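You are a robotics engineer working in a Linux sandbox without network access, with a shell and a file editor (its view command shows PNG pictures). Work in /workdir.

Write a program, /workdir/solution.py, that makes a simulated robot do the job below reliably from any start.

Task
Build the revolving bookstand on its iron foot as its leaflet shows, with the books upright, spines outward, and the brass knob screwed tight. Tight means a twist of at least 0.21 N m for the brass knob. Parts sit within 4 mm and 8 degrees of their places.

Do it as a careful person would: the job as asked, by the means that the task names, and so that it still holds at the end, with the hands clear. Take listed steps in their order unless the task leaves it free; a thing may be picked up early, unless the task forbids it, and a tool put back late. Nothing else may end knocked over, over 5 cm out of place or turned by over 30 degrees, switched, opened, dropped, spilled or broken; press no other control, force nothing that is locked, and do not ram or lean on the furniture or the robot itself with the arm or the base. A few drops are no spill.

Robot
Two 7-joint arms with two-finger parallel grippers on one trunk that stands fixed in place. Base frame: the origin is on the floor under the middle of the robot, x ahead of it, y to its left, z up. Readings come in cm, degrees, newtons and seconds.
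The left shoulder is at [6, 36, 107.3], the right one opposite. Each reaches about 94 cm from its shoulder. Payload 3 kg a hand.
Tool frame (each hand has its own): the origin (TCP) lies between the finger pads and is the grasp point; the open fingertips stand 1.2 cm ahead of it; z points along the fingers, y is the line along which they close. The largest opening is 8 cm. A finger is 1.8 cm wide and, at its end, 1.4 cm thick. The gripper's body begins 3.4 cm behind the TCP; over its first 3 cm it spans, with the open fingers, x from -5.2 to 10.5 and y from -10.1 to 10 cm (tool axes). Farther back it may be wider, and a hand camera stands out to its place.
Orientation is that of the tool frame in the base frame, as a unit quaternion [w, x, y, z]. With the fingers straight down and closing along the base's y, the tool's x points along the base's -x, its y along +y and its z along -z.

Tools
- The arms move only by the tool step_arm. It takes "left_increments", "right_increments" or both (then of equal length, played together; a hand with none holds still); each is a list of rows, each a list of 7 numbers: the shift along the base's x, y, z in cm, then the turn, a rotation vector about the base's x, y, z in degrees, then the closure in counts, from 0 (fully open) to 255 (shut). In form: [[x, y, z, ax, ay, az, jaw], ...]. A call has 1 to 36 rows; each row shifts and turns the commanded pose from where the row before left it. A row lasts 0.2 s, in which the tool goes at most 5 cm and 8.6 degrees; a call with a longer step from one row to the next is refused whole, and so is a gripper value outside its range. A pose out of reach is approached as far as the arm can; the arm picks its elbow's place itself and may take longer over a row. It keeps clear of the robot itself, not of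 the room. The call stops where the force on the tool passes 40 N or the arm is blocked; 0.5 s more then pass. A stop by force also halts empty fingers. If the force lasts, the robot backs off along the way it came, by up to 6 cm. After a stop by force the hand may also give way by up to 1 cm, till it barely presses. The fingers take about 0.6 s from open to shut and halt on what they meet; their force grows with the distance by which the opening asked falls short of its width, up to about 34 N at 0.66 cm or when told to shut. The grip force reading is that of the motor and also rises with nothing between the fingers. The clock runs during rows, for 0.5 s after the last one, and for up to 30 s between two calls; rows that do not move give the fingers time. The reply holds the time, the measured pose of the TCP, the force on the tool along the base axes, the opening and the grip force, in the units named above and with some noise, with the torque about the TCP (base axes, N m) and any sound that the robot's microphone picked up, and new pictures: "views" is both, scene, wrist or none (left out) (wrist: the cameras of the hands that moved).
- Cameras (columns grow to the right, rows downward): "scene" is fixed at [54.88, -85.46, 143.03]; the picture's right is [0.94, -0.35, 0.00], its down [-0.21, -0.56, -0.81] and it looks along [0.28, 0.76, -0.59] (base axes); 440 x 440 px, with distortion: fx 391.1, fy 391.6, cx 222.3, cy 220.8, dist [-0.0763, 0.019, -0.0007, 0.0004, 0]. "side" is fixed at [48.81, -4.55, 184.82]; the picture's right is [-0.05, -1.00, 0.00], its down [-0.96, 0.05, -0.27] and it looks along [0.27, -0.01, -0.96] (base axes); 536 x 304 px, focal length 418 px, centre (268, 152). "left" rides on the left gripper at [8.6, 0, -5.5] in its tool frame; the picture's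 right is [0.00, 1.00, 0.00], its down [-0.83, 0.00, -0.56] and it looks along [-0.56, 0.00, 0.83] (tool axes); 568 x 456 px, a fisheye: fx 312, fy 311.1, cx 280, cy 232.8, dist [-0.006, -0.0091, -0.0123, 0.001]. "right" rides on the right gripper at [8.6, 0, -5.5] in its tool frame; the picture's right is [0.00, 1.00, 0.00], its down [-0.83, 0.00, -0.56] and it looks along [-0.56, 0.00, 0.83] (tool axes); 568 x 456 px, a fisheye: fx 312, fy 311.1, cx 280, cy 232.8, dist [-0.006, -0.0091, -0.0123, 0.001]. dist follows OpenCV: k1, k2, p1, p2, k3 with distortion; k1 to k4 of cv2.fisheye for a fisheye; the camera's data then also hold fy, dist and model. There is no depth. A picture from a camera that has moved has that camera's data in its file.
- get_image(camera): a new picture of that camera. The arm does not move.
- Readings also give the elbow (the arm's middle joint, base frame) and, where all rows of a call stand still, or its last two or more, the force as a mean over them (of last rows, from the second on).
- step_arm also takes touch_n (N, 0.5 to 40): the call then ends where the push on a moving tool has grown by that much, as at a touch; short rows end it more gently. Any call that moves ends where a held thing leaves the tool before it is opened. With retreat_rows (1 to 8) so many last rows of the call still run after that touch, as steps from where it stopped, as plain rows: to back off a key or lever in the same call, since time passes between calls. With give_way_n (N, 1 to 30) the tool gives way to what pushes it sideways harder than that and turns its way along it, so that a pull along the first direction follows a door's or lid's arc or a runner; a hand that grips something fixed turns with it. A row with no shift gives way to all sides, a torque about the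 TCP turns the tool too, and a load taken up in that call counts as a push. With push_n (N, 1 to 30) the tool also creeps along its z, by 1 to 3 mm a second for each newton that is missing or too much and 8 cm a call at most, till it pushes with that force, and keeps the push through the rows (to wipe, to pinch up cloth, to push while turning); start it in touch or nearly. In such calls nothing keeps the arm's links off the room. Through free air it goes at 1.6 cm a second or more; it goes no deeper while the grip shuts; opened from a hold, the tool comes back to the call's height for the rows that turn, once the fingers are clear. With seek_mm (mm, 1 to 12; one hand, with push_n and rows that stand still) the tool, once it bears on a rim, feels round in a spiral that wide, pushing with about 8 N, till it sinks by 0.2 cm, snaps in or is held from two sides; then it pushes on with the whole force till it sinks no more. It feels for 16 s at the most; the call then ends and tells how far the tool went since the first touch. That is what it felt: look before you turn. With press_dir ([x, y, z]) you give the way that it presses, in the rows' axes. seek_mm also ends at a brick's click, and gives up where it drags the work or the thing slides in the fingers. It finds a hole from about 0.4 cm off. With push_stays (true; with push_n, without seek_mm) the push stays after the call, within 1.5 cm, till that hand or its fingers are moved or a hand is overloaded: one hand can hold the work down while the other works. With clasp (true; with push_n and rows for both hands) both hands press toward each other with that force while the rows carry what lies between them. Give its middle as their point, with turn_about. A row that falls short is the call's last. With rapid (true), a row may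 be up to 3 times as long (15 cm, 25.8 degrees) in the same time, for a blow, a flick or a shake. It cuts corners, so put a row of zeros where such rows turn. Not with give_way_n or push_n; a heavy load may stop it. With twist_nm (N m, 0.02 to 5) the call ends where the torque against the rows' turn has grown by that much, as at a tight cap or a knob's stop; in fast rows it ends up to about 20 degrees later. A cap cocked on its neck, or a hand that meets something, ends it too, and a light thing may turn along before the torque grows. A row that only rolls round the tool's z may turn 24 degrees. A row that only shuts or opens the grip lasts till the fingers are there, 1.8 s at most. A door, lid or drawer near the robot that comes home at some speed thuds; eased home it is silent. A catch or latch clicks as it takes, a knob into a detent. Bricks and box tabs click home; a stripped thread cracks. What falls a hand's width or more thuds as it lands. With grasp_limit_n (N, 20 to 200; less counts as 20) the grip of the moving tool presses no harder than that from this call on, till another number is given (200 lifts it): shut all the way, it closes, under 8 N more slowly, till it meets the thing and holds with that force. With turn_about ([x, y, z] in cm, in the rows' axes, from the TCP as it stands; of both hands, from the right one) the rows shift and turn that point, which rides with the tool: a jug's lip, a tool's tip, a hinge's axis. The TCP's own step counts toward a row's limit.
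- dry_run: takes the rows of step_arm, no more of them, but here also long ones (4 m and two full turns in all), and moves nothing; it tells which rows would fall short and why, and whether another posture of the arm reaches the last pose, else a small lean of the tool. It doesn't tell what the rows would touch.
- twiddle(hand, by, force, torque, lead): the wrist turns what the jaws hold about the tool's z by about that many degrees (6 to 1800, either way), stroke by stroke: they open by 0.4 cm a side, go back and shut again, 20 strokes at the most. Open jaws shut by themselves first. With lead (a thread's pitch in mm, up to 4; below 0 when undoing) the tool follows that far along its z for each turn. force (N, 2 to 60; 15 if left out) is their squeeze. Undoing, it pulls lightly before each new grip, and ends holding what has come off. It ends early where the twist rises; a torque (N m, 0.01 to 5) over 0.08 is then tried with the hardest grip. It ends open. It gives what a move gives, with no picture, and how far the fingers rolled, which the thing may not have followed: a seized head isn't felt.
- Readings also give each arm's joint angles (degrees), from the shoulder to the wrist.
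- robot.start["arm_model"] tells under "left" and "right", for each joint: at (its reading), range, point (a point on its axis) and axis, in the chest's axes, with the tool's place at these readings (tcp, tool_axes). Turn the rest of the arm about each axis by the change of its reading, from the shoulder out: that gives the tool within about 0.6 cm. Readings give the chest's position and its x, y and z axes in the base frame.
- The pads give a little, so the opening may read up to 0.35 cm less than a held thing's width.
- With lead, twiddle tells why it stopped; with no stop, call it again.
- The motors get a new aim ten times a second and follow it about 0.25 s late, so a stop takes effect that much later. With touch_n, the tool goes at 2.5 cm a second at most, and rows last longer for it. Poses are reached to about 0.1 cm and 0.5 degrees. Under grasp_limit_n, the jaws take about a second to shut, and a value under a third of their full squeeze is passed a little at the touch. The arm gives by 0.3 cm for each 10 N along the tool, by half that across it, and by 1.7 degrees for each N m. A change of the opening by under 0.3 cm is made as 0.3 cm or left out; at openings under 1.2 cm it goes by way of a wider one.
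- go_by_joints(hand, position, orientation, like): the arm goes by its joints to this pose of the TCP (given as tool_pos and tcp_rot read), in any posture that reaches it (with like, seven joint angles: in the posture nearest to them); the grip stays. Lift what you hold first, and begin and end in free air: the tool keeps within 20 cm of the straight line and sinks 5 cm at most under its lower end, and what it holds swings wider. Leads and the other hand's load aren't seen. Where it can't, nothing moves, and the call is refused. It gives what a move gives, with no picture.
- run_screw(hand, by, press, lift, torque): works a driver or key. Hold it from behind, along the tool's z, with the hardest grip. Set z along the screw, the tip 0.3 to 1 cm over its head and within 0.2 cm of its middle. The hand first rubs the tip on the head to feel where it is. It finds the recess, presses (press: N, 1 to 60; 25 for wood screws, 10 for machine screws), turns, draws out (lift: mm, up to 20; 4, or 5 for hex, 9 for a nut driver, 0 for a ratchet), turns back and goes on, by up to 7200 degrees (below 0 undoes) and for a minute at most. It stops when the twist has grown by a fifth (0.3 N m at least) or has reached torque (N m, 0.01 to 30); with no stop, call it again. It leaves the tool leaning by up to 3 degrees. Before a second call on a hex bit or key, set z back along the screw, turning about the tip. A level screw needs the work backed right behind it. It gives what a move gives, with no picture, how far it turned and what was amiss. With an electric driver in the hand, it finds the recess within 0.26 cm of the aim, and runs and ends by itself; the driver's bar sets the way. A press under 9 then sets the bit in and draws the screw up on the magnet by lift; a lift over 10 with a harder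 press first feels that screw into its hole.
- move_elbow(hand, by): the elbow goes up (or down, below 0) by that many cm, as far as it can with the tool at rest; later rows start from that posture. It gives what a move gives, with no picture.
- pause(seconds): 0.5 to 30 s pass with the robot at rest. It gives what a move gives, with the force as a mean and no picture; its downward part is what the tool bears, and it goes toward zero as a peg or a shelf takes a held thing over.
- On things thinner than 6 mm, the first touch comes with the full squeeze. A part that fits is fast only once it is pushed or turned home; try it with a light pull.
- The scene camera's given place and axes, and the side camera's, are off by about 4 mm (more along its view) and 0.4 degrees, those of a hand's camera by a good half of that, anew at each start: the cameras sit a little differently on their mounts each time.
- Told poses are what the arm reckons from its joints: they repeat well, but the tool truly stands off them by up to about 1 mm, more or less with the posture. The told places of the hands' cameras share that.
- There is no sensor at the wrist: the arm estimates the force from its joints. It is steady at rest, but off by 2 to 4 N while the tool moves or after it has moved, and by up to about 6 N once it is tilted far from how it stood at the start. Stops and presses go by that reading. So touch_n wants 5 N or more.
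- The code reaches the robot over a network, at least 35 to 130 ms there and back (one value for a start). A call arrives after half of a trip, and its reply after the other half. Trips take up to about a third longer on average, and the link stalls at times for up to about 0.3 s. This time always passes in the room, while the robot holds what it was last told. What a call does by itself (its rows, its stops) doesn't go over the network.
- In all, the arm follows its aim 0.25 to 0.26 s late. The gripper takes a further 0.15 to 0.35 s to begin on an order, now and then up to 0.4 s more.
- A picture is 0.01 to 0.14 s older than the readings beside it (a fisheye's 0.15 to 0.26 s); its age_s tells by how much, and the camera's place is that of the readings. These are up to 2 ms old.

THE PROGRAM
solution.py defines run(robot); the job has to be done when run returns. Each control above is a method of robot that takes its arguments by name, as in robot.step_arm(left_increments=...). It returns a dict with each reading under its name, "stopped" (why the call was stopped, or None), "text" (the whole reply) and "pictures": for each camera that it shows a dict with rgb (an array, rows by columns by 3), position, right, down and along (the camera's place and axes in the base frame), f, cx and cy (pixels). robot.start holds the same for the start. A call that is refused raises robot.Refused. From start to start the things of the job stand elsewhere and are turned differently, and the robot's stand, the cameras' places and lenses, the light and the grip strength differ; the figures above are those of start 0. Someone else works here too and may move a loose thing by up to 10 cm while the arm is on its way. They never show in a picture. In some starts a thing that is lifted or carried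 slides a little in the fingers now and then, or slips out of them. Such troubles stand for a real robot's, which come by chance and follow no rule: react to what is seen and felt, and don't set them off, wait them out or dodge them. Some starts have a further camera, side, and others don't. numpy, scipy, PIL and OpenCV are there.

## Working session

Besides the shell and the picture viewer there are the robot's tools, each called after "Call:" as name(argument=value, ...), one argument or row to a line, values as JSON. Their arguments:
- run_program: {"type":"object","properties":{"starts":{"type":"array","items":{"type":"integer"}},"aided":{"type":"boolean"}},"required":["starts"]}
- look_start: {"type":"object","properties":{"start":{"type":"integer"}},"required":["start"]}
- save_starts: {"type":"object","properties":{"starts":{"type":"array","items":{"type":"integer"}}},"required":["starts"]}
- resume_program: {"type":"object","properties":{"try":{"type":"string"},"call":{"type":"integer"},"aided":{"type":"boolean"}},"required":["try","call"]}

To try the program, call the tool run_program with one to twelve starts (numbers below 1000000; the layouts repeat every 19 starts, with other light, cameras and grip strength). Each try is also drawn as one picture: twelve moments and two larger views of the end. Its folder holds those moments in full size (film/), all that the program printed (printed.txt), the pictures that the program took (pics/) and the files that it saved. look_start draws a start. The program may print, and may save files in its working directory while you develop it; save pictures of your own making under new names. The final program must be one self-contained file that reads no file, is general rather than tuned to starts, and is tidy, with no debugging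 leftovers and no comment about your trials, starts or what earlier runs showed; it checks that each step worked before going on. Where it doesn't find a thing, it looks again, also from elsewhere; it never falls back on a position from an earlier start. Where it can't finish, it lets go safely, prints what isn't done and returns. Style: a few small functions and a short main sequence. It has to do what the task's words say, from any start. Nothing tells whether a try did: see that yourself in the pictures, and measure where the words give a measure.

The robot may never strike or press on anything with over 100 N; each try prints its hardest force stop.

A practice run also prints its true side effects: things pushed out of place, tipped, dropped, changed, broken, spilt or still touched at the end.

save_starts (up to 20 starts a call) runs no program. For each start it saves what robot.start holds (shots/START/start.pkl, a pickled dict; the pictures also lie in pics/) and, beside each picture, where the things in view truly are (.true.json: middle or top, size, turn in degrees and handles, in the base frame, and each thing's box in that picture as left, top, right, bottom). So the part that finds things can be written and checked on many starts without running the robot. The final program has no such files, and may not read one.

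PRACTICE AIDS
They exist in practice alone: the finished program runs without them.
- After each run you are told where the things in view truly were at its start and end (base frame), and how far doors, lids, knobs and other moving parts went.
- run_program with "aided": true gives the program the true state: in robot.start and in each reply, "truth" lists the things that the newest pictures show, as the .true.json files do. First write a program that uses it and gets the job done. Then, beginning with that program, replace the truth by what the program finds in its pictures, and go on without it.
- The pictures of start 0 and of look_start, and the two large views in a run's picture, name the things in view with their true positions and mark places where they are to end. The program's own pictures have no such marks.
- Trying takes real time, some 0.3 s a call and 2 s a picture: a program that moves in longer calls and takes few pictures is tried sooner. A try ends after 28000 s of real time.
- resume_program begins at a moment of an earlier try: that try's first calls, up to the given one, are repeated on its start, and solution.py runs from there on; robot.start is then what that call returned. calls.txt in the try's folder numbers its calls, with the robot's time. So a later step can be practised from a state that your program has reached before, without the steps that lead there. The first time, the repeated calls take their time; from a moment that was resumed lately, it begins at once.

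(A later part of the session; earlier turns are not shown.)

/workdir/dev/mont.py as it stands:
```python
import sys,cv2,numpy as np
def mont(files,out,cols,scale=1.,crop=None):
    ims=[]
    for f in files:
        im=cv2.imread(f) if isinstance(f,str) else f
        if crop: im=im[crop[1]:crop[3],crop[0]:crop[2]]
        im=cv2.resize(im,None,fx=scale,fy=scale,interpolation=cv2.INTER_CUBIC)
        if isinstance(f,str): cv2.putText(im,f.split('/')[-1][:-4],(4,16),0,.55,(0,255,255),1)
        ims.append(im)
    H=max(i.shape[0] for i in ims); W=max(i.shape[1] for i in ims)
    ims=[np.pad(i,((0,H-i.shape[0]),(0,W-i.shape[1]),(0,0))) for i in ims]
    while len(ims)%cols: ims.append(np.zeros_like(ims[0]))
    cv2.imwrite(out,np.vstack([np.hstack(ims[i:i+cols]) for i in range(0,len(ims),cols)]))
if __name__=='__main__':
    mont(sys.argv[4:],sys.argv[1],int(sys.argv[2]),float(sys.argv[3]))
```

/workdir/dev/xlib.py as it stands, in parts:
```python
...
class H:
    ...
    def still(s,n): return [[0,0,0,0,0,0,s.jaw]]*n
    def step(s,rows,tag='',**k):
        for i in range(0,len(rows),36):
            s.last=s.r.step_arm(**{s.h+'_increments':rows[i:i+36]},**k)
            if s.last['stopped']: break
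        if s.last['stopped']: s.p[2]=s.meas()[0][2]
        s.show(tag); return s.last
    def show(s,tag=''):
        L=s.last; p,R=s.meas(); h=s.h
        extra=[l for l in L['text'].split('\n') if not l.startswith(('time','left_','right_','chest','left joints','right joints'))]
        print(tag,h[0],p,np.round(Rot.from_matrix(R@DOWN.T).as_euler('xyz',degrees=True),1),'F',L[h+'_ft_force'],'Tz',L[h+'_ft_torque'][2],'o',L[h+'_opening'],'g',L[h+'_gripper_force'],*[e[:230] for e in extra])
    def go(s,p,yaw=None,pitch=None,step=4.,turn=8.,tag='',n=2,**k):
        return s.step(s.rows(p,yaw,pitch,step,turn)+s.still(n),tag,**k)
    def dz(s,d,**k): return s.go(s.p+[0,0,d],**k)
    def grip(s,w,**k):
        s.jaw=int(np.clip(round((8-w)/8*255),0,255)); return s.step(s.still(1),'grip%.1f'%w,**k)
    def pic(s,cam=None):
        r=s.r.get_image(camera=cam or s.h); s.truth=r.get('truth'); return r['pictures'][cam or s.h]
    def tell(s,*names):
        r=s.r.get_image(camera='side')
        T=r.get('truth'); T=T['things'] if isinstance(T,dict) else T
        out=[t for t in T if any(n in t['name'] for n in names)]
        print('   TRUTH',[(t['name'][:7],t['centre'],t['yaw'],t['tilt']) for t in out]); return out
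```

```bash
cd /workdir; python3 - <<'E'
import pickle,numpy as np
from scipy.spatial.transform import Rotation as Rot
for i in range(19):
    s=pickle.load(open(f'shots/{i}/start.pkl','rb'))
    for h in('left','right'):
        p=s['pictures'][h]; q=s[h+'_tcp_rot']; R=Rot.from_quat([q[1],q[2],q[3],q[0]]).as_matrix()
        print(i,h,np.round((np.array(p['position'])-s[h+'_tool_pos'])@R,2),np.round(np.array(p['along'])@R,3),p['f'],p['fy'],p['cx'],p['cy'],p['dist'],p['rgb'].shape,p['rgb'].mean((0,1)).round(0))
E
cat > dev/e7.py <<'E'
def run(robot):
    L=H(robot,'left'); R=H(robot,'right'); c=np.array([68,-3,0.])
    L.go([55,30,102],0,0)
    R.go([74.1,-4.2,92],0,0); R.grip(3); R.go([74.1,-4.2,78.5]); R.grip(0); R.dz(1.5,step=.5,tag='lift'); R.go(c+[0,0,80],step=1)
    R.go(c+[0,0,78],step=.3,touch_n=8,tag='down'); R.grip(3); R.dz(14); R.go([55,-36,100]); R.tell('foot')
    L.go([81,15.05,95],2,0); L.grip(4); L.go([81,15.05,86.3]); L.grip(0); L.dz(7,step=1.5,tag='lift')
    L.go(c+[0,0,92],0,step=2); L.go(c+[0,0,87.5],step=.3,touch_n=8,tag='down'); L.step(L.still(3))
    L.grip(4); L.dz(8); L.pic(); L.go([60,20,100],0); L.tell('foot','shelf')
    R.go([87.91,-28.72,88],5.1,15); R.grip(6); R.go([87.91,-28.72,80]); R.pic(); R.go([87.91,-28.72,77.2]); R.pic(); R.grip(0); R.dz(2,step=.5,tag='lift'); R.pic(); R.dz(17); R.pic()
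    R.go(c+[0,0,96],0); R.pic(); R.go(c+[0,0,92.8]); R.pic(); R.go(c+[0,0,88.5],step=.15,touch_n=8,tag='down'); R.step(R.still(3)); R.pic()
    R.grip(6); R.dz(8); R.pic()
    R.go([54.71,-27.65,95],0,0); R.grip(5); R.go([54.71,-27.65,80]); R.pic(); R.go([54.71,-27.65,76.0]); R.pic(); R.grip(0); R.dz(20); R.pic()
    R.go(c+[0,0,95]); R.pic(); R.go(c+[0,0,92.5]); R.go(c+[0,0,89],step=.15,touch_n=6,tag='down'); R.step(R.still(3)); R.pic(); R.tell('shelf')
E
cat dev/xlib.py dev/e7.py > solution.py
```

```text
0 left [ 8.63  0.06 -5.4 ] [-0.562  0.001  0.827] 312.0 311.1 280.0 232.8 [-0.006  -0.0091 -0.0123  0.001 ] (456, 568, 3) [101.  78.  55.]
0 right [ 8.49  0.1  -5.42] [-0.562  0.001  0.827] 312.0 311.1 280.0 232.8 [-0.006  -0.0091 -0.0123  0.001 ] (456, 568, 3) [105.  82.  60.]
1 left [ 8.62  0.05 -5.45] [-0.563 -0.     0.827] 312.0 311.1 280.0 232.8 [-0.006  -0.0091 -0.0123  0.001 ] (456, 568, 3) [103.  82.  58.]
1 right [ 8.53  0.07 -5.4 ] [-0.563 -0.     0.827] 312.0 311.1 280.0 232.8 [-0.006  -0.0091 -0.0123  0.001 ] (456, 568, 3) [94. 77. 57.]
2 left [ 8.62  0.05 -5.39] [-0.562  0.     0.827] 312.0 311.1 280.0 232.8 [-0.006  -0.0091 -0.0123  0.001 ] (456, 568, 3) [108.  94.  76.]
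2 right [ 8.5   0.1  -5.41] [-0.561  0.     0.828] 312.0 311.1 280.0 232.8 [-0.006  -0.0091 -0.0123  0.001 ] (456, 568, 3) [85. 71. 54.]
3 left [ 8.6   0.1  -5.43] [-0.563 -0.     0.827] 312.0 311.1 280.0 232.8 [-0.006  -0.0091 -0.0123  0.001 ] (456, 568, 3) [132. 106.  79.]
3 right [ 8.55  0.09 -5.42] [-0.563  0.     0.826] 312.0 311.1 280.0 232.8 [-0.006  -0.0091 -0.0123  0.001 ] (456, 568, 3) [100.  80.  59.]
4 left [ 8.6   0.08 -5.4 ] [-0.562  0.     0.827] 312.0 311.1 280.0 232.8 [-0.006  -0.0091 -0.0123  0.001 ] (456, 568, 3) [62. 52. 41.]
4 right [ 8.51  0.08 -5.41] [-0.561  0.001  0.828] 312.0 311.1 280.0 232.8 [-0.006  -0.0091 -0.0123  0.001 ] (456, 568, 3) [104.  81.  62.]
5 left [ 8.6   0.08 -5.41] [-0.561  0.001  0.828] 312.0 311.1 280.0 232.8 [-0.006  -0.0091 -0.0123  0.001 ] (456, 568, 3) [147. 118.  88.]
5 right [ 8.55  0.11 -5.43] [-0.562  0.     0.827] 312.0 311.1 280.0 232.8 [-0.006  -0.0091 -0.0123  0.001 ] (456, 568, 3) [129. 100.  74.]
6 left [ 8.63  0.07 -5.41] [-0.561 -0.001  0.828] 312.0 311.1 280.0 232.8 [-0.006  -0.0091 -0.0123  0.001 ] (456, 568, 3) [137. 121.  92.]
6 right [ 8.51  0.12 -5.4 ] [-0.562 -0.001  0.827] 312.0 311.1 280.0 232.8 [-0.006  -0.0091 -0.0123  0.001 ] (456, 568, 3) [115.  87.  60.]
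7 left [ 8.6   0.07 -5.42] [-0.563  0.001  0.827] 312.0 311.1 280.0 232.8 [-0.006  -0.0091 -0.0123  0.001 ] (456, 568, 3) [125. 103.  76.]
7 right [ 8.51  0.08 -5.4 ] [-0.562  0.     0.827] 312.0 311.1 280.0 232.8 [-0.006  -0.0091 -0.0123  0.001 ] (456, 568, 3) [115.  94.  71.]
8 left [ 8.62  0.06 -5.42] [-0.563 -0.     0.826] 312.0 311.1 280.0 232.8 [-0.006  -0.0091 -0.0123  0.001 ] (456, 568, 3) [102.  79.  56.]
8 right [ 8.51  0.06 -5.44] [-0.564 -0.001  0.826] 312.0 311.1 280.0 232.8 [-0.006  -0.0091 -0.0123  0.001 ] (456, 568, 3) [127. 102.  77.]
9 left [ 8.59  0.08 -5.42] [-0.562  0.     0.827] 312.0 311.1 280.0 232.8 [-0.006  -0.0091 -0.0123  0.001 ] (456, 568, 3) [97. 83. 62.]
9 right [ 8.53  0.09 -5.39] [-0.563  0.001  0.826] 312.0 311.1 280.0 232.8 [-0.006  -0.0091 -0.0123  0.001 ] (456, 568, 3) [78. 63. 45.]
10 left [ 8.62  0.04 -5.4 ] [-0.564  0.     0.826] 312.0 311.1 280.0 232.8 [-0.006  -0.0091 -0.0123  0.001 ] (456, 568, 3) [116.  93.  66.]
10 right [ 8.54  0.06 -5.41] [-0.563  0.     0.826] 312.0 311.1 280.0 232.8 [-0.006  -0.0091 -0.0123  0.001 ] (456, 568, 3) [98. 75. 50.]
11 left [ 8.62  0.09 -5.39] [-0.562 -0.     0.827] 312.0 311.1 280.0 232.8 [-0.006  -0.0091 -0.0123  0.001 ] (456, 568, 3) [93. 78. 59.]
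11 right [ 8.53  0.11 -5.41] [-0.561 -0.     0.828] 312.0 311.1 280.0 232.8 [-0.006  -0.0091 -0.0123  0.001 ] (456, 568, 3) [96. 74. 53.]
12 left [ 8.62  0.09 -5.4 ] [-0.562  0.001  0.827] 312.0 311.1 280.0 232.8 [-0.006  -0.0091 -0.0123  0.001 ] (456, 568, 3) [93. 73. 51.]
12 right [ 8.49  0.11 -5.41] [-0.562  0.001  0.827] 312.0 311.1 280.0 232.8 [-0.006  -0.0091 -0.0123  0.001 ] (456, 568, 3) [126. 103.  76.]
13 left [ 8.61  0.07 -5.42] [-0.561  0.001  0.828] 312.0 311.1 280.0 232.8 [-0.006  -0.0091 -0.0123  0.001 ] (456, 568, 3) [108.  85.  64.]
13 right [ 8.51  0.09 -5.41] [-0.561  0.001  0.828] 312.0 311.1 280.0 232.8 [-0.006  -0.0091 -0.0123  0.001 ] (456, 568, 3) [113.  89.  67.]
14 left [ 8.6   0.08 -5.43] [-0.562  0.     0.827] 312.0 311.1 280.0 232.8 [-0.006  -0.0091 -0.0123  0.001 ] (456, 568, 3) [101.  84.  62.]
14 right [ 8.52  0.09 -5.39] [-0.562  0.     0.827] 312.0 311.1 280.0 232.8 [-0.006  -0.0091 -0.0123  0.001 ] (456, 568, 3) [71. 58. 46.]
15 left [ 8.61  0.08 -5.44] [-0.562 -0.001  0.827] 312.0 311.1 280.0 232.8 [-0.006  -0.0091 -0.0123  0.001 ] (456, 568, 3) [117.  91.  64.]
15 right [ 8.53  0.11 -5.41] [-0.562 -0.001  0.827] 312.0 311.1 280.0 232.8 [-0.006  -0.0091 -0.0123  0.001 ] (456, 568, 3) [128. 103.  74.]
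16 left [ 8.62  0.07 -5.42] [-0.56   0.001  0.828] 312.0 311.1 280.0 232.8 [-0.006  -0.0091 -0.0123  0.001 ] (456, 568, 3) [109.  90.  72.]
16 right [ 8.51  0.09 -5.38] [-0.561  0.     0.828] 312.0 311.1 280.0 232.8 [-0.006  -0.0091 -0.0123  0.001 ] (456, 568, 3) [98. 79. 60.]
17 left [ 8.63  0.06 -5.4 ] [-0.563  0.001  0.826] 312.0 311.1 280.0 232.8 [-0.006  -0.0091 -0.0123  0.001 ] (456, 568, 3) [136. 111.  79.]
17 right [ 8.54  0.07 -5.43] [-0.563  0.001  0.827] 312.0 311.1 280.0 232.8 [-0.006  -0.0091 -0.0123  0.001 ] (456, 568, 3) [132. 108.  76.]
18 left [ 8.65  0.09 -5.41] [-0.562  0.     0.827] 312.0 311.1 280.0 232.8 [-0.006  -0.0091 -0.0123  0.001 ] (456, 568, 3) [139. 112.  81.]
18 right [ 8.53  0.07 -5.41] [-0.563  0.001  0.827] 312.0 311.1 280.0 232.8 [-0.006  -0.0091 -0.0123  0.001 ] (456, 568, 3) [96. 76. 54.]
```

Call:
run_program(
  starts=[0],
  aided=true,
)

```text
start 0: the program ran to its end; ended at 89 s after 62 calls; force stops 1, the hardest at 40 N; side effects: case top is still touched; case knob is still touched; picture: runs/010_start0/film.png
truly, at the start (base frame, cm): iron foot middle [74.1, -4.2, 77.4], turned -142.0 degrees; turning shelf middle [81.0, 15.0, 81.6], turned -88.0 degrees; divider panel middle [73.5, 29.5, 79.8], turned -90.0 degrees; divider panel middle [77.8, 29.5, 79.8], turned -90.0 degrees; divider panel middle [82.1, 29.5, 79.8], turned -90.0 degrees; divider panel middle [86.4, 29.5, 79.8], turned -90.0 degrees; corner post middle [73.5, -42.0, 80.1], turned -90.0 degrees; corner post middle [77.8, -42.0, 80.1], turned -90.0 degrees; corner post middle [82.1, -42.0, 80.1], turned -90.0 degrees; corner post middle [86.4, -42.0, 80.1], turned -90.0 degrees; red miniature book middle [60.0, 12.1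, 78.7], turned 31.0 degrees; red miniature book middle [60.6, -32.8, 78.7], turned -90.0 degrees; blue miniature book middle [72.4, -23.7, 78.7], turned 62.0 degrees; blue miniature book middle [69.0, 25.9, 78.7], turned -13.0 degrees; yellow miniature book middle [57.6, -6.2, 78.7], turned 137.0 degrees; yellow miniature book middle [70.3, -32.3, 78.7], turned -177.0 degrees
truly, at the end (base frame, cm): iron foot middle [71.1, -3.5, 77.4], turned -147.0 degrees; turning shelf middle [64.8, -3.0, 84.3], turned -89.0 degrees; divider panel middle [73.4, 29.5, 79.8], turned -90.0 degrees; divider panel middle [77.7, 29.5, 79.8], turned -90.0 degrees; divider panel middle [82.0, 29.5, 79.8], turned -90.0 degrees; divider panel middle [86.3, 29.5, 79.8], turned -90.0 degrees; corner post middle [73.4, -42.0, 80.1], turned -90.0 degrees; corner post middle [77.7, -42.0, 80.1], turned -90.0 degrees; corner post middle [82.0, -42.0, 80.1], turned -90.0 degrees; corner post middle [86.3, -42.0, 80.1], turned -90.0 degrees; red miniature book middle [59.9, 12.1, 78.7], turned 31.0 degrees; red miniature book middle [60.5, -32.8, 78.7], turned -90.0 degrees; blue miniature book middle [72.3, -23.7, 78.7], turned 62.0 degrees; blue miniature book middle [68.9, 25.9, 78.7], turned -13.0 degrees; yellow miniature book middle [57.5, -6.2, 78.7], turned 137.0 degrees; yellow miniature book middle [70.2, -32.3, 78.7], turned -177.0 degrees
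: 1, the hardest at 40 N
 r [ 88.01 -28.6   96.15] [  0.1 -14.7   4.8] F [0.4, 0.6, -1.2] Tz -0.2 o 3.97 g 33.9 stops so far: 1, the hardest at 40 N
 r [68.1  -2.84 95.96] [  0.1 -14.7  -0. ] F [-0.5, -0.6, -1.3] Tz 0.06 o 3.97 g 34.1 stops so far: 1, the hardest at 40 N
 r [68.09 -2.95 92.75] [  0.1 -14.7  -0. ] F [-0.1, -0.2, -1.3] Tz 0.03 o 3.97 g 34.2 stops so far: 1, the hardest at 40 N
down r [68.11 -2.95 88.96] [  0.2 -14.6  -0. ] F [0.0, -0.5, 1.2] Tz 0.13 o 3.97 g 34.4 stops so far: 1, the hardest at 40 N stopped in row 29 (right hand): the force on the tool changed by as much as was asked; the commanded pose now lies on the row's line, as far along as the tool got
 r [68.11 -2.94 88.96] [  0.1 -14.6  -0. ] F [-0.8, -0.9, 0.9] Tz 0.15 o 3.97 g 34.1 stops so far: 1, the hardest at 40 N
grip6.0 r [68.11 -2.94 88.95] [  0.  -14.6  -0.4] F [-1.1, 0.2, 0.8] Tz 0.07 o 5.97 g 0.0 stops so far: 1, the hardest at 40 N
 r [68.13 -2.9  96.97] [  0.1 -14.6  -0.5] F [-0.5, 0.3, -0.1] Tz -0.21 o 5.97 g 0.1 stops so far: 1, the hardest at 40 N
 r [ 54.79 -27.56  95.05] [-0.1  0.2 -0.2] F [-0.4, -1.5, 0.1] Tz -0.22 o 5.97 g 0.1 stops so far: 1, the hardest at 40 N
grip5.0 r [ 54.82 -27.54  95.06] [-0.1  0.1 -0.1] F [0.3, -1.6, -0.2] Tz -0.22 o 4.96 g 0.1 stops so far: 1, the hardest at 40 N
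 r [ 54.84 -27.52  80.05] [-0.2  0.1 -0.1] F [0.8, 0.0, -0.7] Tz 0.03 o 4.96 g 0.1 stops so far: 1, the hardest at 40 N
 r [ 54.83 -27.59  76.06] [-0.1  0.1 -0.1] F [-0.6, 0.2, -0.8] Tz -0.16 o 4.96 g 0.0 stops so far: 1, the hardest at 40 N
grip0.0 r [ 54.82 -27.59  76.05] [-0.1  0.1 -0.1] F [-1.3, 0.0, -0.9] Tz -0.17 o 2.73 g 34.3 stops so far: 1, the hardest at 40 N
 r [ 54.8  -27.56  96.02] [-0.1  0.2 -0.1] F [-0.2, -0.8, -1.9] Tz -0.08 o 2.73 g 33.5 stops so far: 1, the hardest at 40 N
 r [68.08 -2.91 95.04] [-0.2  0.2 -0.1] F [0.6, -0.6, -1.3] Tz -0.06 o 2.73 g 34.1 stops so far: 1, the hardest at 40 N
 r [68.12 -2.91 92.57] [-0.2  0.2 -0.1] F [0.2, -0.5, -2.0] Tz -0.15 o 2.73 g 34.1 stops so far: 1, the hardest at 40 N
down r [68.17 -2.86 90.6 ] [-0.2  0.2 -0.1] F [0.5, 0.1, -1.2] Tz -0.17 o 2.73 g 34.1 stops so far: 1, the hardest at 40 N stopped in row 16 (right hand): the force on the tool changed by as much as was asked; the commanded pose now lies on the row's line, as far along as the tool got
 r [68.17 -2.86 90.59] [-0.1  0.1 -0.1] F [0.9, 0.1, -1.0] Tz -0.17 o 2.73 g 33.8 stops so far: 1, the hardest at 40 N
   TRUTH [('turning', [64.8, -3.0, 84.3], -89.0, 28)]
```

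```bash
cd /workdir; cut -c1-330 runs/010_start0/printed.txt | head -34
```

```text
 l [ 55.03  30.01 102.02] [-0.1  0.   0.2] F [1.1, -0.6, -0.7] Tz 0.02 o 8.0 g 0.0
 r [74.13 -4.19 91.97] [0.  0.1 0. ] F [1.1, -0.3, -0.3] Tz -0.1 o 8.0 g 0.2
grip3.0 r [74.13 -4.21 91.97] [0. 0. 0.] F [1.1, -0.5, -0.4] Tz -0.1 o 3.07 g 0.1
 r [74.17 -4.22 78.5 ] [0. 0. 0.] F [0.7, -0.4, -0.4] Tz -0.02 o 3.07 g 0.0
grip0.0 r [74.17 -4.22 78.51] [0. 0. 0.] F [1.8, 0.7, -0.6] Tz -0.03 o 1.19 g 34.2
lift r [74.38 -4.19 80.57] [ 0.1 -0.2 -0. ] F [5.0, 0.5, -2.0] Tz -0.13 o 1.16 g 33.5
 r [68.12 -2.94 80.1 ] [ 0.  -0.1  0. ] F [-0.4, -0.8, 0.8] Tz -0.09 o 0.0 g 26.6 stopped in row 8 (right hand): the held thing left the tool; the commanded pose is now the measured one
down r [68.14 -2.94 78.12] [0. 0. 0.] F [-1.4, -1.1, 3.6] Tz -0.06 o 0.0 g 26.3
grip3.0 r [68.13 -2.9  78.12] [0. 0. 0.] F [-1.1, -0.9, 3.5] Tz -0.12 o 3.02 g 0.0
 r [68.12 -2.99 91.99] [0. 0. 0.] F [0.2, -0.2, -0.7] Tz -0.11 o 2.99 g 0.1
 r [ 55.14 -35.97 100.  ] [0. 0. 0.] F [-0.5, -0.1, -0.2] Tz -0.12 o 2.99 g 0.0
   TRUTH [('iron fo', [71.1, -3.5, 77.4], -147.0, 0)]
 l [81.   15.02 94.94] [-0.2  0.1  2.1] F [0.4, 0.3, 0.2] Tz 0.0 o 8.0 g 0.0
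grip4.0 l [80.98 15.04 94.92] [-0.2  0.1  2.1] F [-0.2, 0.9, 1.0] Tz 0.01 o 4.0 g 0.1
 l [80.98 15.01 86.23] [-0.2  0.1  2.1] F [0.0, 0.7, 1.2] Tz 0.12 o 4.0 g 0.1
grip0.0 l [80.97 15.01 86.21] [-0.2  0.1  2.1] F [-0.2, 0.1, 0.7] Tz 0.11 o 1.77 g 33.7
lift l [81.02 15.03 93.19] [-0.2  0.1  2.1] F [1.0, 1.5, -2.8] Tz -0.06 o 1.77 g 34.1
 l [68.08 -3.03 91.94] [0.  0.2 0.2] F [2.7, 0.8, -1.4] Tz 0.04 o 1.77 g 34.0
down l [68.1  -3.   91.31] [0.1 0.2 0.2] F [1.1, 0.3, 0.6] Tz 0.0 o 1.77 g 34.2 stopped in row 5 (left hand): the force on the tool changed by as much as was asked; the commanded pose now lies on the row's line, as far along as the tool got
 l [68.1  -3.01 91.32] [0.  0.2 0.2] F [1.2, 0.2, 0.6] Tz 0.01 o 1.77 g 34.1
grip4.0 l [68.11 -3.01 91.33] [0.  0.2 0.2] F [0.4, 0.0, 3.9] Tz 0.11 o 3.97 g 0.1
 l [68.03 -2.97 99.3 ] [0.1 0.2 0.3] F [1.0, 0.3, 0.3] Tz 0.21 o 3.97 g 0.0
 l [ 60.04  20.05 100.02] [0.  0.1 0.1] F [-0.6, -0.7, 0.3] Tz 0.05 o 3.97 g 0.0
   TRUTH [('iron fo', [71.1, -3.5, 77.4], -147.0, 0), ('turning', [64.8, -3.0, 84.3], -89.0, 28)]
 r [ 88.   -28.66  87.98] [  0.1 -14.8   4.8] F [-1.5, 0.3, -0.3] Tz -0.15 o 2.99 g 0.0
grip6.0 r [ 87.99 -28.65  88.  ] [  0.1 -14.8   4.8] F [-1.4, 0.4, -0.2] Tz -0.15 o 6.0 g 0.1
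 r [ 88.03 -28.63  80.05] [  0.1 -14.8   4.8] F [-0.5, -0.1, -1.1] Tz -0.01 o 6.0 g 0.0
 r [ 87.99 -28.65  77.2 ] [  0.1 -14.8   4.8] F [-0.8, 0.2, -0.1] Tz 0.01 o 6.0 g 0.0 stops so far: 1, the hardest at 40 N stopped in row 3 (right hand): the force on the tool passed its limit at 40 N (the readings are from after the stop); the commanded pose is now the measured one
grip0.0 r [ 87.97 -28.66  77.11] [  0.1 -14.7   4.8] F [-0.7, 0.9, -0.3] Tz 0.03 o 3.97 g 34.1 stops so far: 1, the hardest at 40 N
lift r [ 87.98 -28.67  79.16] [  0.1 -14.7   4.8] F [-0.3, -0.2, -3.1] Tz -0.19 o 3.97 g 33.8 stops so far: 1, the hardest at 40 N
 r [ 88.01 -28.6   96.15] [  0.1 -14.7   4.8] F [0.4, 0.6, -1.2] Tz -0.2 o 3.97 g 33.9 stops so far: 1, the hardest at 40 N
 r [68.1  -2.84 95.96] [  0.1 -14.7  -0. ] F [-0.5, -0.6, -1.3] Tz 0.06 o 3.97 g 34.1 stops so far: 1, the hardest at 40 N
 r [68.09 -2.95 92.75] [  0.1 -14.7  -0. ] F [-0.1, -0.2, -1.3] Tz 0.03 o 3.97 g 34.2 stops so far: 1, the hardest at 40 N
down r [68.11 -2.95 88.96] [  0.2 -14.6  -0. ] F [0.0, -0.5, 1.2] Tz 0.13 o 3.97 g 34.4 stops so far: 1, the hardest at 40 N stopped in row 29 (right hand): the force on the tool changed by as much as was asked; the commanded pose now lies on the row's line, as far along as the tool got
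```

View /workdir/runs/010_start0/film.png

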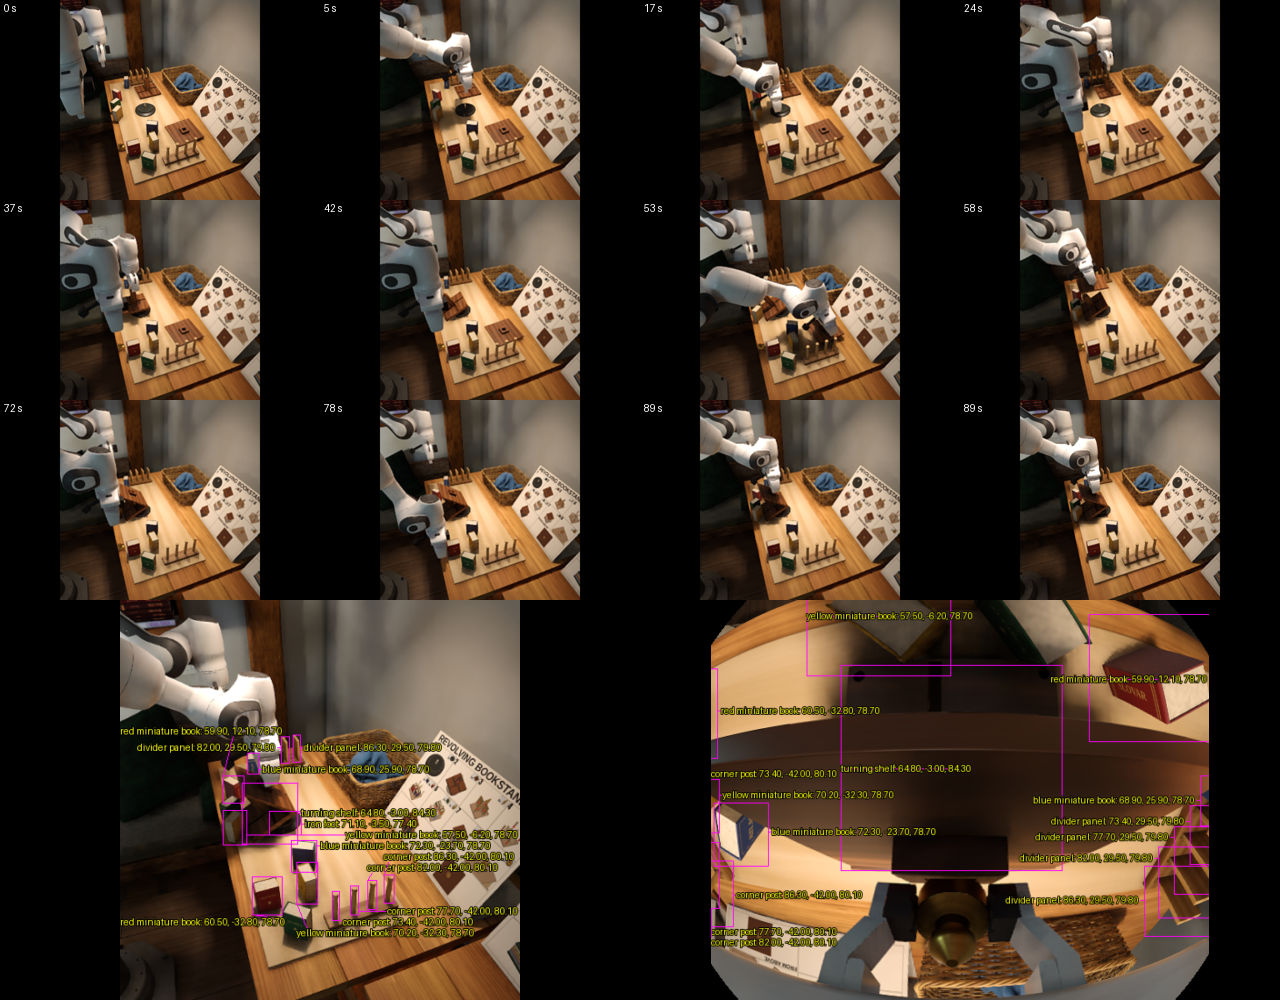

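```bash
cd /workdir; cat > dev/e7.py <<'E'
def run(robot):
    L=H(robot,'left'); R=H(robot,'right'); c=np.array([68,-3,0.])
    L.go([55,30,102],0,0)
    R.go([74.1,-4.2,92],0,0); R.grip(3); R.go([74.1,-4.2,80]); R.go([74.1,-4.2,78.45],step=.5); R.grip(0); R.dz(.2,step=.5,tag='lift'); R.go(c+[0,0,78.65],step=1)
    R.dz(-.2,tag='down'); R.grip(3); R.grip(0); R.grip(3); R.dz(14); R.go([55,-36,100]); R.tell('foot')
    L.go([81,15.05,95],2,0); L.grip(4); L.go([81,15.05,86.3]); L.grip(0); L.dz(7,step=1.5,tag='lift')
    L.go(c+[0,0,92],0,step=2); L.go(c+[0,0,87.5],step=.3,touch_n=8,tag='down'); L.step(L.still(3))
    L.grip(4); L.dz(8); L.pic(); L.go([60,20,100],0); L.tell('foot','shelf')
    R.go([87.85,-28.72,88],5.1,15); R.grip(6); R.go([87.85,-28.72,79]); R.pic(); R.go([87.85,-28.72,76.9],step=.2,touch_n=8); R.dz(.15); R.pic(); R.grip(0); R.dz(2,step=.5,tag='lift'); R.pic(); R.dz(17); R.pic()
    R.go(c+[0,0,96],0); R.pic(); R.go(c+[0,0,92.8]); R.pic(); R.go(c+[0,0,88.5],step=.15,touch_n=8,tag='down'); R.step(R.still(3)); R.pic()
    R.grip(6); R.dz(8); R.pic()
    R.go([54.71,-27.65,95],0,0); R.grip(5); R.go([54.71,-27.65,80]); R.pic(); R.go([54.71,-27.65,76.0],step=.5); R.pic(); R.grip(0); R.dz(20); R.pic()
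    R.go(c+[0,0,95]); R.pic(); R.go(c+[0,0,92.5]); R.go(c+[0,0,89],step=.15,touch_n=6,tag='down'); R.step(R.still(3)); R.pic(); R.tell('shelf')
E
cat dev/xlib.py dev/e7.py > solution.py
```

```text
(no output)
```

Call:
run_program(
  starts=[0],
  aided=true,
)

```text
start 0: the program ran to its end; ended at 100 s after 66 calls; force stops 0; side effects: none; picture: runs/011_start0/film.png
truly, at the start (base frame, cm): iron foot middle [74.1, -4.2, 77.4], turned -142.0 degrees; turning shelf middle [81.0, 15.0, 81.6], turned -88.0 degrees; divider panel middle [73.5, 29.5, 79.8], turned -90.0 degrees; divider panel middle [77.8, 29.5, 79.8], turned -90.0 degrees; divider panel middle [82.1, 29.5, 79.8], turned -90.0 degrees; divider panel middle [86.4, 29.5, 79.8], turned -90.0 degrees; corner post middle [73.5, -42.0, 80.1], turned -90.0 degrees; corner post middle [77.8, -42.0, 80.1], turned -90.0 degrees; corner post middle [82.1, -42.0, 80.1], turned -90.0 degrees; corner post middle [86.4, -42.0, 80.1], turned -90.0 degrees; red miniature book middle [60.0, 12.1, 78.7], turned 31.0 degrees; red miniature book middle [60.6, -32.8, 78.7], turned -90.0 degrees; blue miniature book middle [72.4, -23.7, 78.7], turned 62.0 degrees; blue miniature book middle [69.0, 25.9, 78.7], turned -13.0 degrees; yellow miniature book middle [57.6, -6.2, 78.7], turned 137.0 degrees; yellow miniature book middle [70.3, -32.3, 78.7], turned -177.0 degrees
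truly, at the end (base frame, cm): iron foot middle [68.0, -3.0, 77.4], turned -142.0 degrees; turning shelf middle [68.0, -3.0, 83.6], turned -90.0 degrees; divider panel middle [73.5, 29.5, 79.8], turned -90.0 degrees; divider panel middle [77.8, 29.5, 79.8], turned -90.0 degrees; divider panel middle [82.1, 29.5, 79.8], turned -90.0 degrees; divider panel middle [86.4, 29.5, 79.8], turned -90.0 degrees; corner post middle [73.5, -42.0, 80.1], turned -90.0 degrees; corner post middle [77.8, -42.0, 80.1], turned -90.0 degrees; corner post middle [82.1, -42.0, 80.1], turned -90.0 degrees; corner post middle [86.4, -42.0, 80.1], turned -90.0 degrees; red miniature book middle [60.0, 12.1, 78.7], turned 31.0 degrees; red miniature book middle [60.6, -32.8, 78.7], turned -90.0 degrees; blue miniature book middle [72.4, -23.7, 78.7], turned 62.0 degrees; blue miniature book middle [69.0, 25.9, 78.7], turned -13.0 degrees; yellow miniature book middle [57.6, -6.2, 78.7], turned 137.0 degrees; yellow miniature book middle [70.3, -32.3, 78.7], turned -177.0 degrees
 [68.0, -3.0, 77.4], -142.0, 0), ('turning', [68.1, -3.0, 83.6], -90.0, 0)]
 r [ 87.83 -28.71  87.97] [ -0.1 -15.2   5.2] F [-0.9, -0.2, -0.2] Tz 0.04 o 2.99 g 0.1
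grip6.0 r [ 87.83 -28.72  87.98] [ -0.1 -15.2   5.2] F [-0.8, -0.3, -0.2] Tz 0.05 o 5.97 g 0.1
 r [ 87.84 -28.65  78.9 ] [ -0.1 -15.2   5.2] F [-0.7, 0.2, -1.5] Tz -0.14 o 5.97 g 0.0
 r [ 87.92 -28.64  77.11] [ -0.  -15.3   5.2] F [-2.0, 0.1, 4.2] Tz -0.14 o 5.97 g 0.1
 r [ 87.9  -28.69  77.11] [ -0.  -15.2   5.2] F [-0.5, 0.5, 1.9] Tz -0.16 o 5.97 g 0.0
grip0.0 r [ 87.88 -28.68  77.11] [ -0.  -15.2   5.2] F [-1.6, 0.3, 3.0] Tz -0.25 o 3.97 g 33.5
lift r [ 87.83 -28.69  79.  ] [ -0.  -15.2   5.2] F [-0.8, 0.2, -2.6] Tz -0.13 o 3.97 g 34.4
 r [ 87.84 -28.67  96.01] [ -0.  -15.2   5.2] F [-0.2, -0.2, -1.1] Tz -0.19 o 3.97 g 33.7
 r [67.96 -2.95 95.93] [ -0.  -15.1   0.1] F [-1.2, -0.2, -1.7] Tz 0.03 o 3.97 g 33.4
 r [67.97 -2.97 92.74] [ -0.  -15.1   0.1] F [-0.9, -0.1, -2.1] Tz -0.01 o 3.97 g 33.6
down r [67.98 -2.96 89.12] [ -0.  -15.1   0.2] F [-0.4, -0.9, 0.0] Tz 0.06 o 3.97 g 34.1 stopped in row 29 (right hand): the force on the tool changed by as much as was asked; the commanded pose now lies on the row's line, as far along as the tool got
 r [67.98 -2.96 89.12] [ -0.  -15.1   0.2] F [-0.6, -0.6, 0.0] Tz 0.06 o 3.97 g 33.6
grip6.0 r [67.98 -2.96 89.13] [ -0.  -15.1   0.1] F [-0.6, -0.8, 0.6] Tz 0.05 o 5.97 g 0.0
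 r [67.96 -2.9  97.08] [ -0.  -15.1   0.2] F [-0.5, 1.1, 0.2] Tz -0.02 o 5.97 g 0.0
 r [ 54.66 -27.57  94.94] [0.1 0.1 0.3] F [0.4, -1.1, -0.4] Tz -0.03 o 5.97 g 0.0
grip5.0 r [ 54.67 -27.55  94.95] [0.1 0.1 0.3] F [0.4, -1.1, -0.3] Tz -0.04 o 4.96 g 0.0
 r [ 54.69 -27.56  79.92] [0.1 0.1 0.3] F [0.7, -0.2, -0.6] Tz -0.02 o 4.96 g 0.0
 r [ 54.68 -27.56  75.93] [0.1 0.1 0.3] F [0.0, -0.8, -0.1] Tz -0.06 o 4.96 g 0.0
grip0.0 r [ 54.68 -27.56  75.91] [0.1 0.1 0.3] F [-0.2, -0.8, 0.3] Tz -0.04 o 2.73 g 34.2
 r [ 54.73 -27.6   95.97] [0.1 0.2 0.3] F [0.1, -0.2, -1.2] Tz -0.18 o 2.73 g 33.4
 r [ 62.31 -13.4   95.32] [-0.1  0.5  0.2] F [0.3, 0.0, -0.5] Tz 0.02 o 0.0 g 26.7 heard: thud stopped in row 5 (right hand): the held thing left the tool; the commanded pose is now the measured one
 r [ 62.34 -13.37  92.48] [-0.1  0.3  0.3] F [0.0, -0.5, 0.0] Tz -0.13 o 0.0 g 27.0
down r [ 62.28 -13.36  88.93] [-0.1  0.3  0.3] F [0.5, -0.6, -0.1] Tz -0.1 o 0.0 g 26.7
 r [ 62.28 -13.36  88.93] [-0.1  0.3  0.3] F [0.4, -0.7, -0.1] Tz -0.1 o 0.0 g 26.5
   TRUTH [('turning', [68.0, -3.0, 83.6], -90.0, 0)]
```

```bash
cd /workdir; ls runs/011_start0/pics/*.png | tr '\n' ' '; cd runs/011_start0/pics; python3 ../../../dev/mont.py /workdir/v/a.png 4 0.85 $(ls *_right.png | tail -14 | head -12); tail -22 ../calls.txt | tr '\n' ';'
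```

```text
runs/011_start0/pics/000_left.png runs/011_start0/pics/000_right.png runs/011_start0/pics/000_scene.png runs/011_start0/pics/000_side.png runs/011_start0/pics/019_side.png runs/011_start0/pics/033_left.png runs/011_start0/pics/035_side.png runs/011_start0/pics/040_right.png runs/011_start0/pics/044_right.png runs/011_start0/pics/047_right.png runs/011_start0/pics/050_right.png runs/011_start0/pics/052_right.png runs/011_start0/pics/054_right.png runs/011_start0/pics/058_right.png runs/011_start0/pics/061_right.png runs/011_start0/pics/066_right.png runs/011_start0/pics/069_right.png runs/011_start0/pics/072_right.png runs/011_start0/pics/075_right.png runs/011_start0/pics/080_right.png runs/011_start0/pics/081_side.png 45 73.2 s step_arm;46 74.4 s step_arm;47 74.5 s get_image;48 75.7 s step_arm;49 77.1 s step_arm;50 77.2 s get_image;51 79.8 s step_arm;52 81.0 s step_arm;53 82.8 s step_arm;54 82.9 s get_image;55 85.5 s step_arm;56 85.7 s get_image;57 87.4 s step_arm;58 89.4 s step_arm;59 89.5 s get_image;60 90.9 s step_arm;61 91.0 s get_image;62 92.3 s step_arm;63 98.1 s step_arm;64 99.3 s step_arm;65 99.4 s get_image;66 99.5 s get_image;
```

View /workdir/v/a.png

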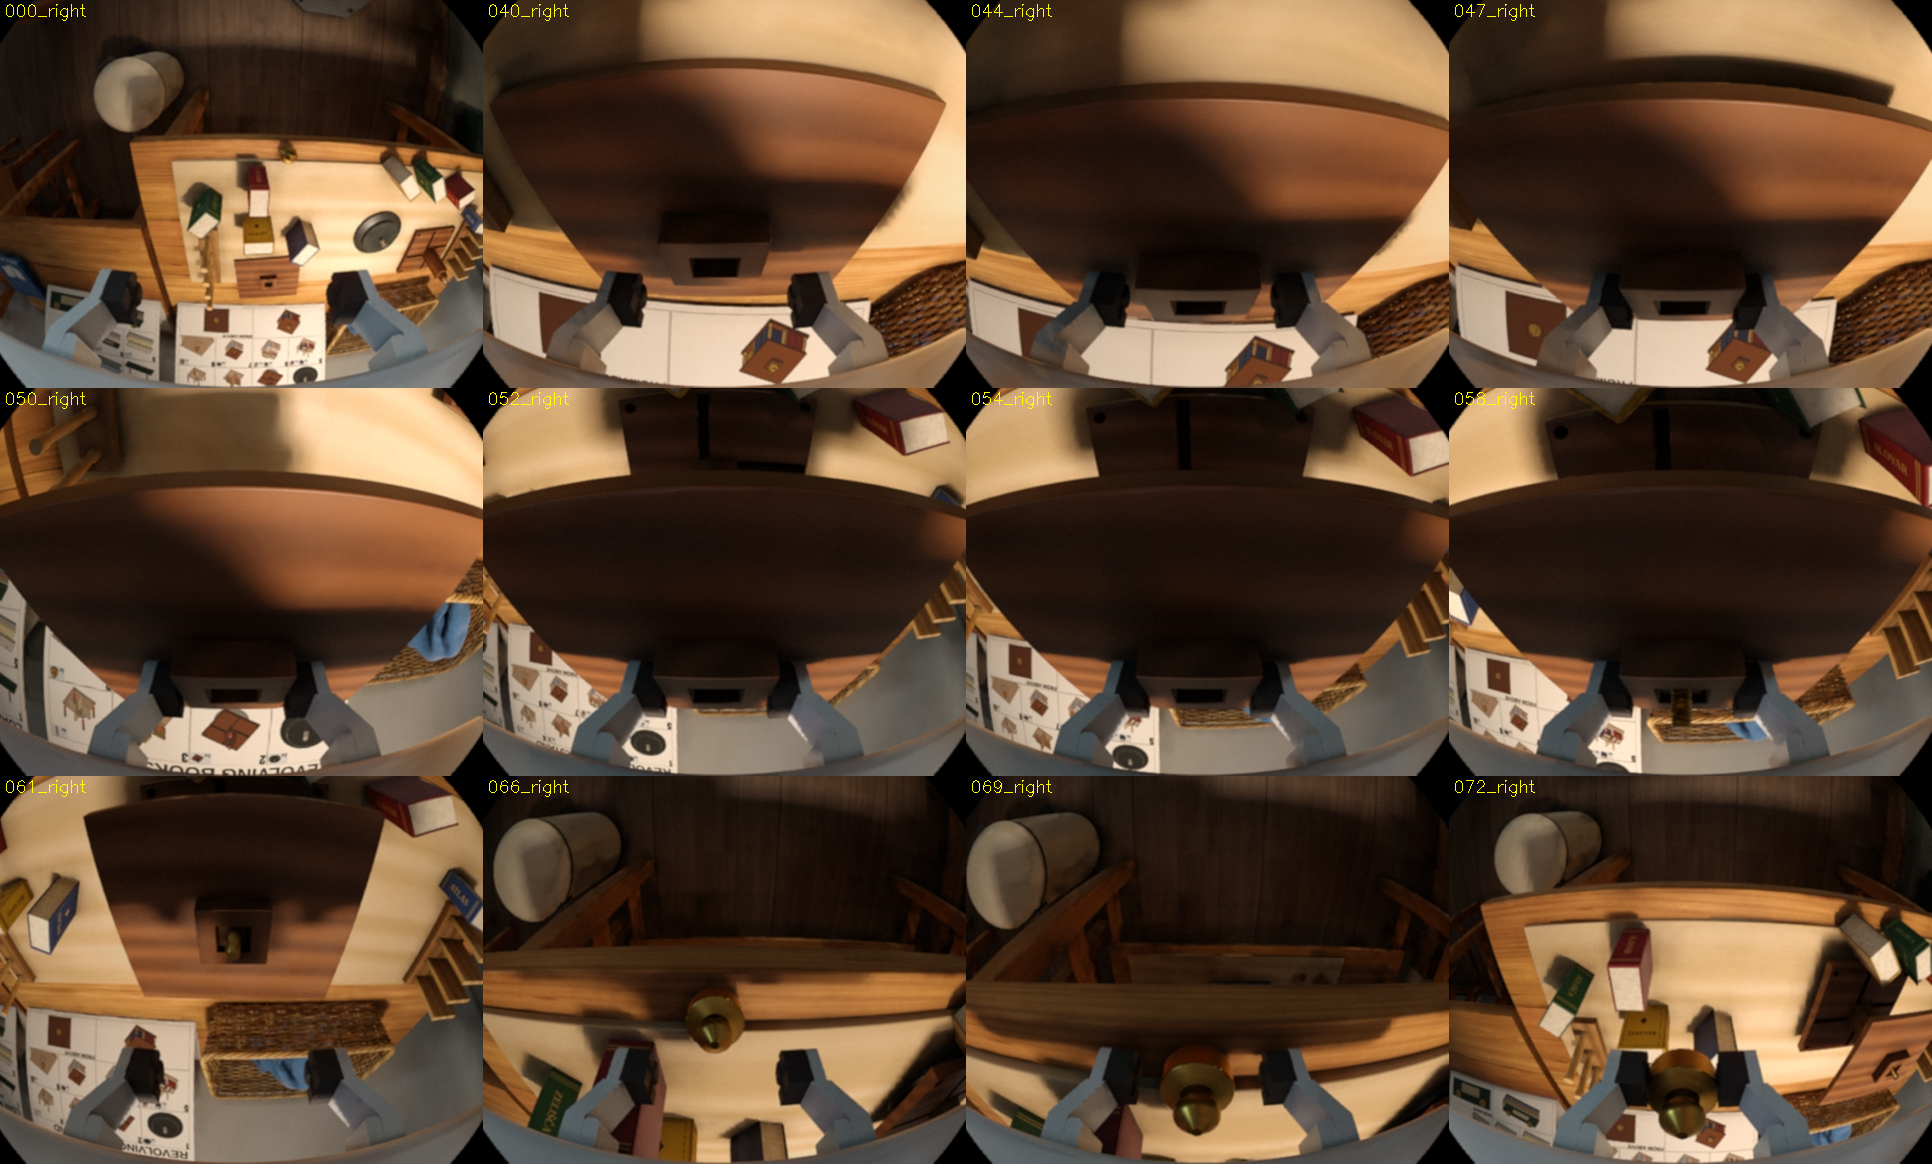

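```bash
cd /workdir; cat > dev/e8.py <<'E'
def run(robot):
    L=H(robot,'left'); R=H(robot,'right'); c=np.array([68,-3,0.])
    R.go([54.71,-27.65,74.8],0,0,step=.15,touch_n=6,tag='table'); R.dz(.1); R.grip(0); R.dz(20); R.pic()
    R.go(c+[0,0,95]); R.pic(); R.go(c+[0,0,92.5]); R.go(c+[0,0,89],step=.15,touch_n=6,tag='down'); R.step(R.still(3)); R.pic(); R.tell('shelf')
    R.last=robot.twiddle(hand='right',by=360,lead=1.0); print(R.last['text']); R.show('tw'); R.pic(); R.tell('shelf')
    R.last=robot.twiddle(hand='right',by=720,lead=1.0); print(R.last['text']); R.show('tw'); R.pic(); R.tell('shelf')
E
cat dev/xlib.py dev/e8.py > solution.py
```

```text
(no output)
```

Call:
resume_program(
  try="runs/011_start0",
  call=55,
  aided=true,
)

```text
start 0: the program ran to its end; ended at 108 s after 18 calls; force stops 0; side effects: none; picture: runs/012_start0/film.png
truly, at the start (base frame, cm): iron foot middle [74.1, -4.2, 77.4], turned -142.0 degrees; turning shelf middle [81.0, 15.0, 81.6], turned -88.0 degrees; divider panel middle [73.5, 29.5, 79.8], turned -90.0 degrees; divider panel middle [77.8, 29.5, 79.8], turned -90.0 degrees; divider panel middle [82.1, 29.5, 79.8], turned -90.0 degrees; divider panel middle [86.4, 29.5, 79.8], turned -90.0 degrees; corner post middle [73.5, -42.0, 80.1], turned -90.0 degrees; corner post middle [77.8, -42.0, 80.1], turned -90.0 degrees; corner post middle [82.1, -42.0, 80.1], turned -90.0 degrees; corner post middle [86.4, -42.0, 80.1], turned -90.0 degrees; red miniature book middle [60.0, 12.1, 78.7], turned 31.0 degrees; red miniature book middle [60.6, -32.8, 78.7], turned -90.0 degrees; blue miniature book middle [72.4, -23.7, 78.7], turned 62.0 degrees; blue miniature book middle [69.0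, 25.9, 78.7], turned -13.0 degrees; yellow miniature book middle [57.6, -6.2, 78.7], turned 137.0 degrees; yellow miniature book middle [70.3, -32.3, 78.7], turned -177.0 degrees
truly, at the end (base frame, cm): iron foot middle [68.0, -3.0, 77.4], turned -142.0 degrees; turning shelf middle [68.0, -3.0, 83.6], turned -90.0 degrees; divider panel middle [73.5, 29.5, 79.8], turned -90.0 degrees; divider panel middle [77.8, 29.5, 79.8], turned -90.0 degrees; divider panel middle [82.1, 29.5, 79.8], turned -90.0 degrees; divider panel middle [86.4, 29.5, 79.8], turned -90.0 degrees; corner post middle [73.5, -42.0, 80.1], turned -90.0 degrees; corner post middle [77.8, -42.0, 80.1], turned -90.0 degrees; corner post middle [82.1, -42.0, 80.1], turned -90.0 degrees; corner post middle [86.4, -42.0, 80.1], turned -90.0 degrees; red miniature book middle [60.0, 12.1, 78.7], turned 31.0 degrees; red miniature book middle [60.6, -32.8, 78.7], turned -90.0 degrees; blue miniature book middle [72.4, -23.7, 78.7], turned 62.0 degrees; blue miniature book middle [69.0, 25.9, 78.7], turned -13.0 degrees; yellow miniature book middle [57.6, -6.2, 78.7], turned 137.0 degrees; yellow miniature book middle [70.3, -32.3, 78.7], turned -177.0 degrees
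and): the held thing left the tool; the commanded pose is now the measured one
 r [ 62.33 -13.53  92.47] [ 0.  -0.1 -0.2] F [-0.2, 0.4, -0.5] Tz -0.13 o 0.0 g 26.5
down r [ 62.33 -13.47  88.88] [ 0.  -0.1 -0.2] F [0.5, -0.1, 0.0] Tz -0.03 o 0.0 g 26.6
 r [ 62.33 -13.47  88.88] [ 0.  -0.1 -0.2] F [0.5, 0.0, 0.1] Tz -0.03 o 0.0 g 26.5
   TRUTH [('turning', [68.0, -3.0, 83.6], -90.0, 0)]
time: 105.3
left_tool_pos: [60.05, 20.04, 100.02]
left_tcp_rot: [0.001, -0.001, 1.0, 0.001]
left_ft_force: [-0.1, -0.4, 1.5]
left_mean force: [-0.07, -0.3, 1.42]
left_ft_torque: [0.06, -0.04, 0.11]
left_opening: 3.97
left_gripper_force: 0.1
left_joint angles: [17.5, 7.1, -1.0, 120.6, 0.0, 52.3, 16.6]
left_elbow: [17.59, 32.49, 137.61]
right_tool_pos: [62.33, -13.47, 88.88]
right_tcp_rot: [0.001, 0.002, 1.0, 0.0]
right_ft_force: [0.5, 0.1, 0.2]
right_mean force: [0.49, -0.02, 0.14]
right_ft_torque: [0.01, 0.14, -0.03]
right_opening: 0.0
right_gripper_force: 26.3
right_joint angles: [20.3, 23.7, 1.5, 114.9, -1.1, 41.3, 22.8]
right_elbow: [24.9, -28.81, 132.9]
chest position: [-0.01, 0.0, 107.3]
chest axes: [[1.0, 0.0, 0.0], [0.0, 1.0, 0.0], [0.0, 0.0, 1.0]]
fingers rolled: 0.0
strokes: 0
stopped: the jaws are shut, and hold nothing
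tw r [ 62.33 -13.47  88.88] [ 0.  -0.1 -0.2] F [0.5, 0.1, 0.2] Tz -0.03 o 0.0 g 26.3 fingers rolled: 0.0 strokes: 0 stopped: the jaws are shut, and hold nothing
   TRUTH [('turning', [68.0, -3.0, 83.6], -90.0, 0)]
time: 107.6
left_tool_pos: [60.05, 20.04, 100.02]
left_tcp_rot: [0.001, -0.001, 1.0, 0.001]
left_ft_force: [0.0, -0.3, 1.4]
left_mean force: [-0.09, -0.3, 1.4]
left_ft_torque: [0.04, -0.04, 0.11]
left_opening: 3.97
left_gripper_force: 0.0
left_joint angles: [17.5, 7.1, -1.0, 120.6, 0.0, 52.3, 16.6]
left_elbow: [17.59, 32.49, 137.61]
right_tool_pos: [62.33, -13.47, 88.88]
right_tcp_rot: [0.001, 0.002, 1.0, 0.0]
right_ft_force: [0.6, -0.1, 0.2]
right_mean force: [0.48, -0.03, 0.17]
right_ft_torque: [0.02, 0.15, -0.03]
right_opening: 0.0
right_gripper_force: 26.7
right_joint angles: [20.3, 23.7, 1.5, 114.9, -1.1, 41.3, 22.8]
right_elbow: [24.9, -28.81, 132.9]
chest position: [-0.01, 0.0, 107.3]
chest axes: [[1.0, 0.0, 0.0], [0.0, 1.0, 0.0], [0.0, 0.0, 1.0]]
fingers rolled: 0.0
strokes: 0
stopped: the jaws are shut, and hold nothing
tw r [ 62.33 -13.47  88.88] [ 0.  -0.1 -0.2] F [0.6, -0.1, 0.2] Tz -0.03 o 0.0 g 26.7 fingers rolled: 0.0 strokes: 0 stopped: the jaws are shut, and hold nothing
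   TRUTH [('turning', [68.0, -3.0, 83.6], -90.0, 0)]
```

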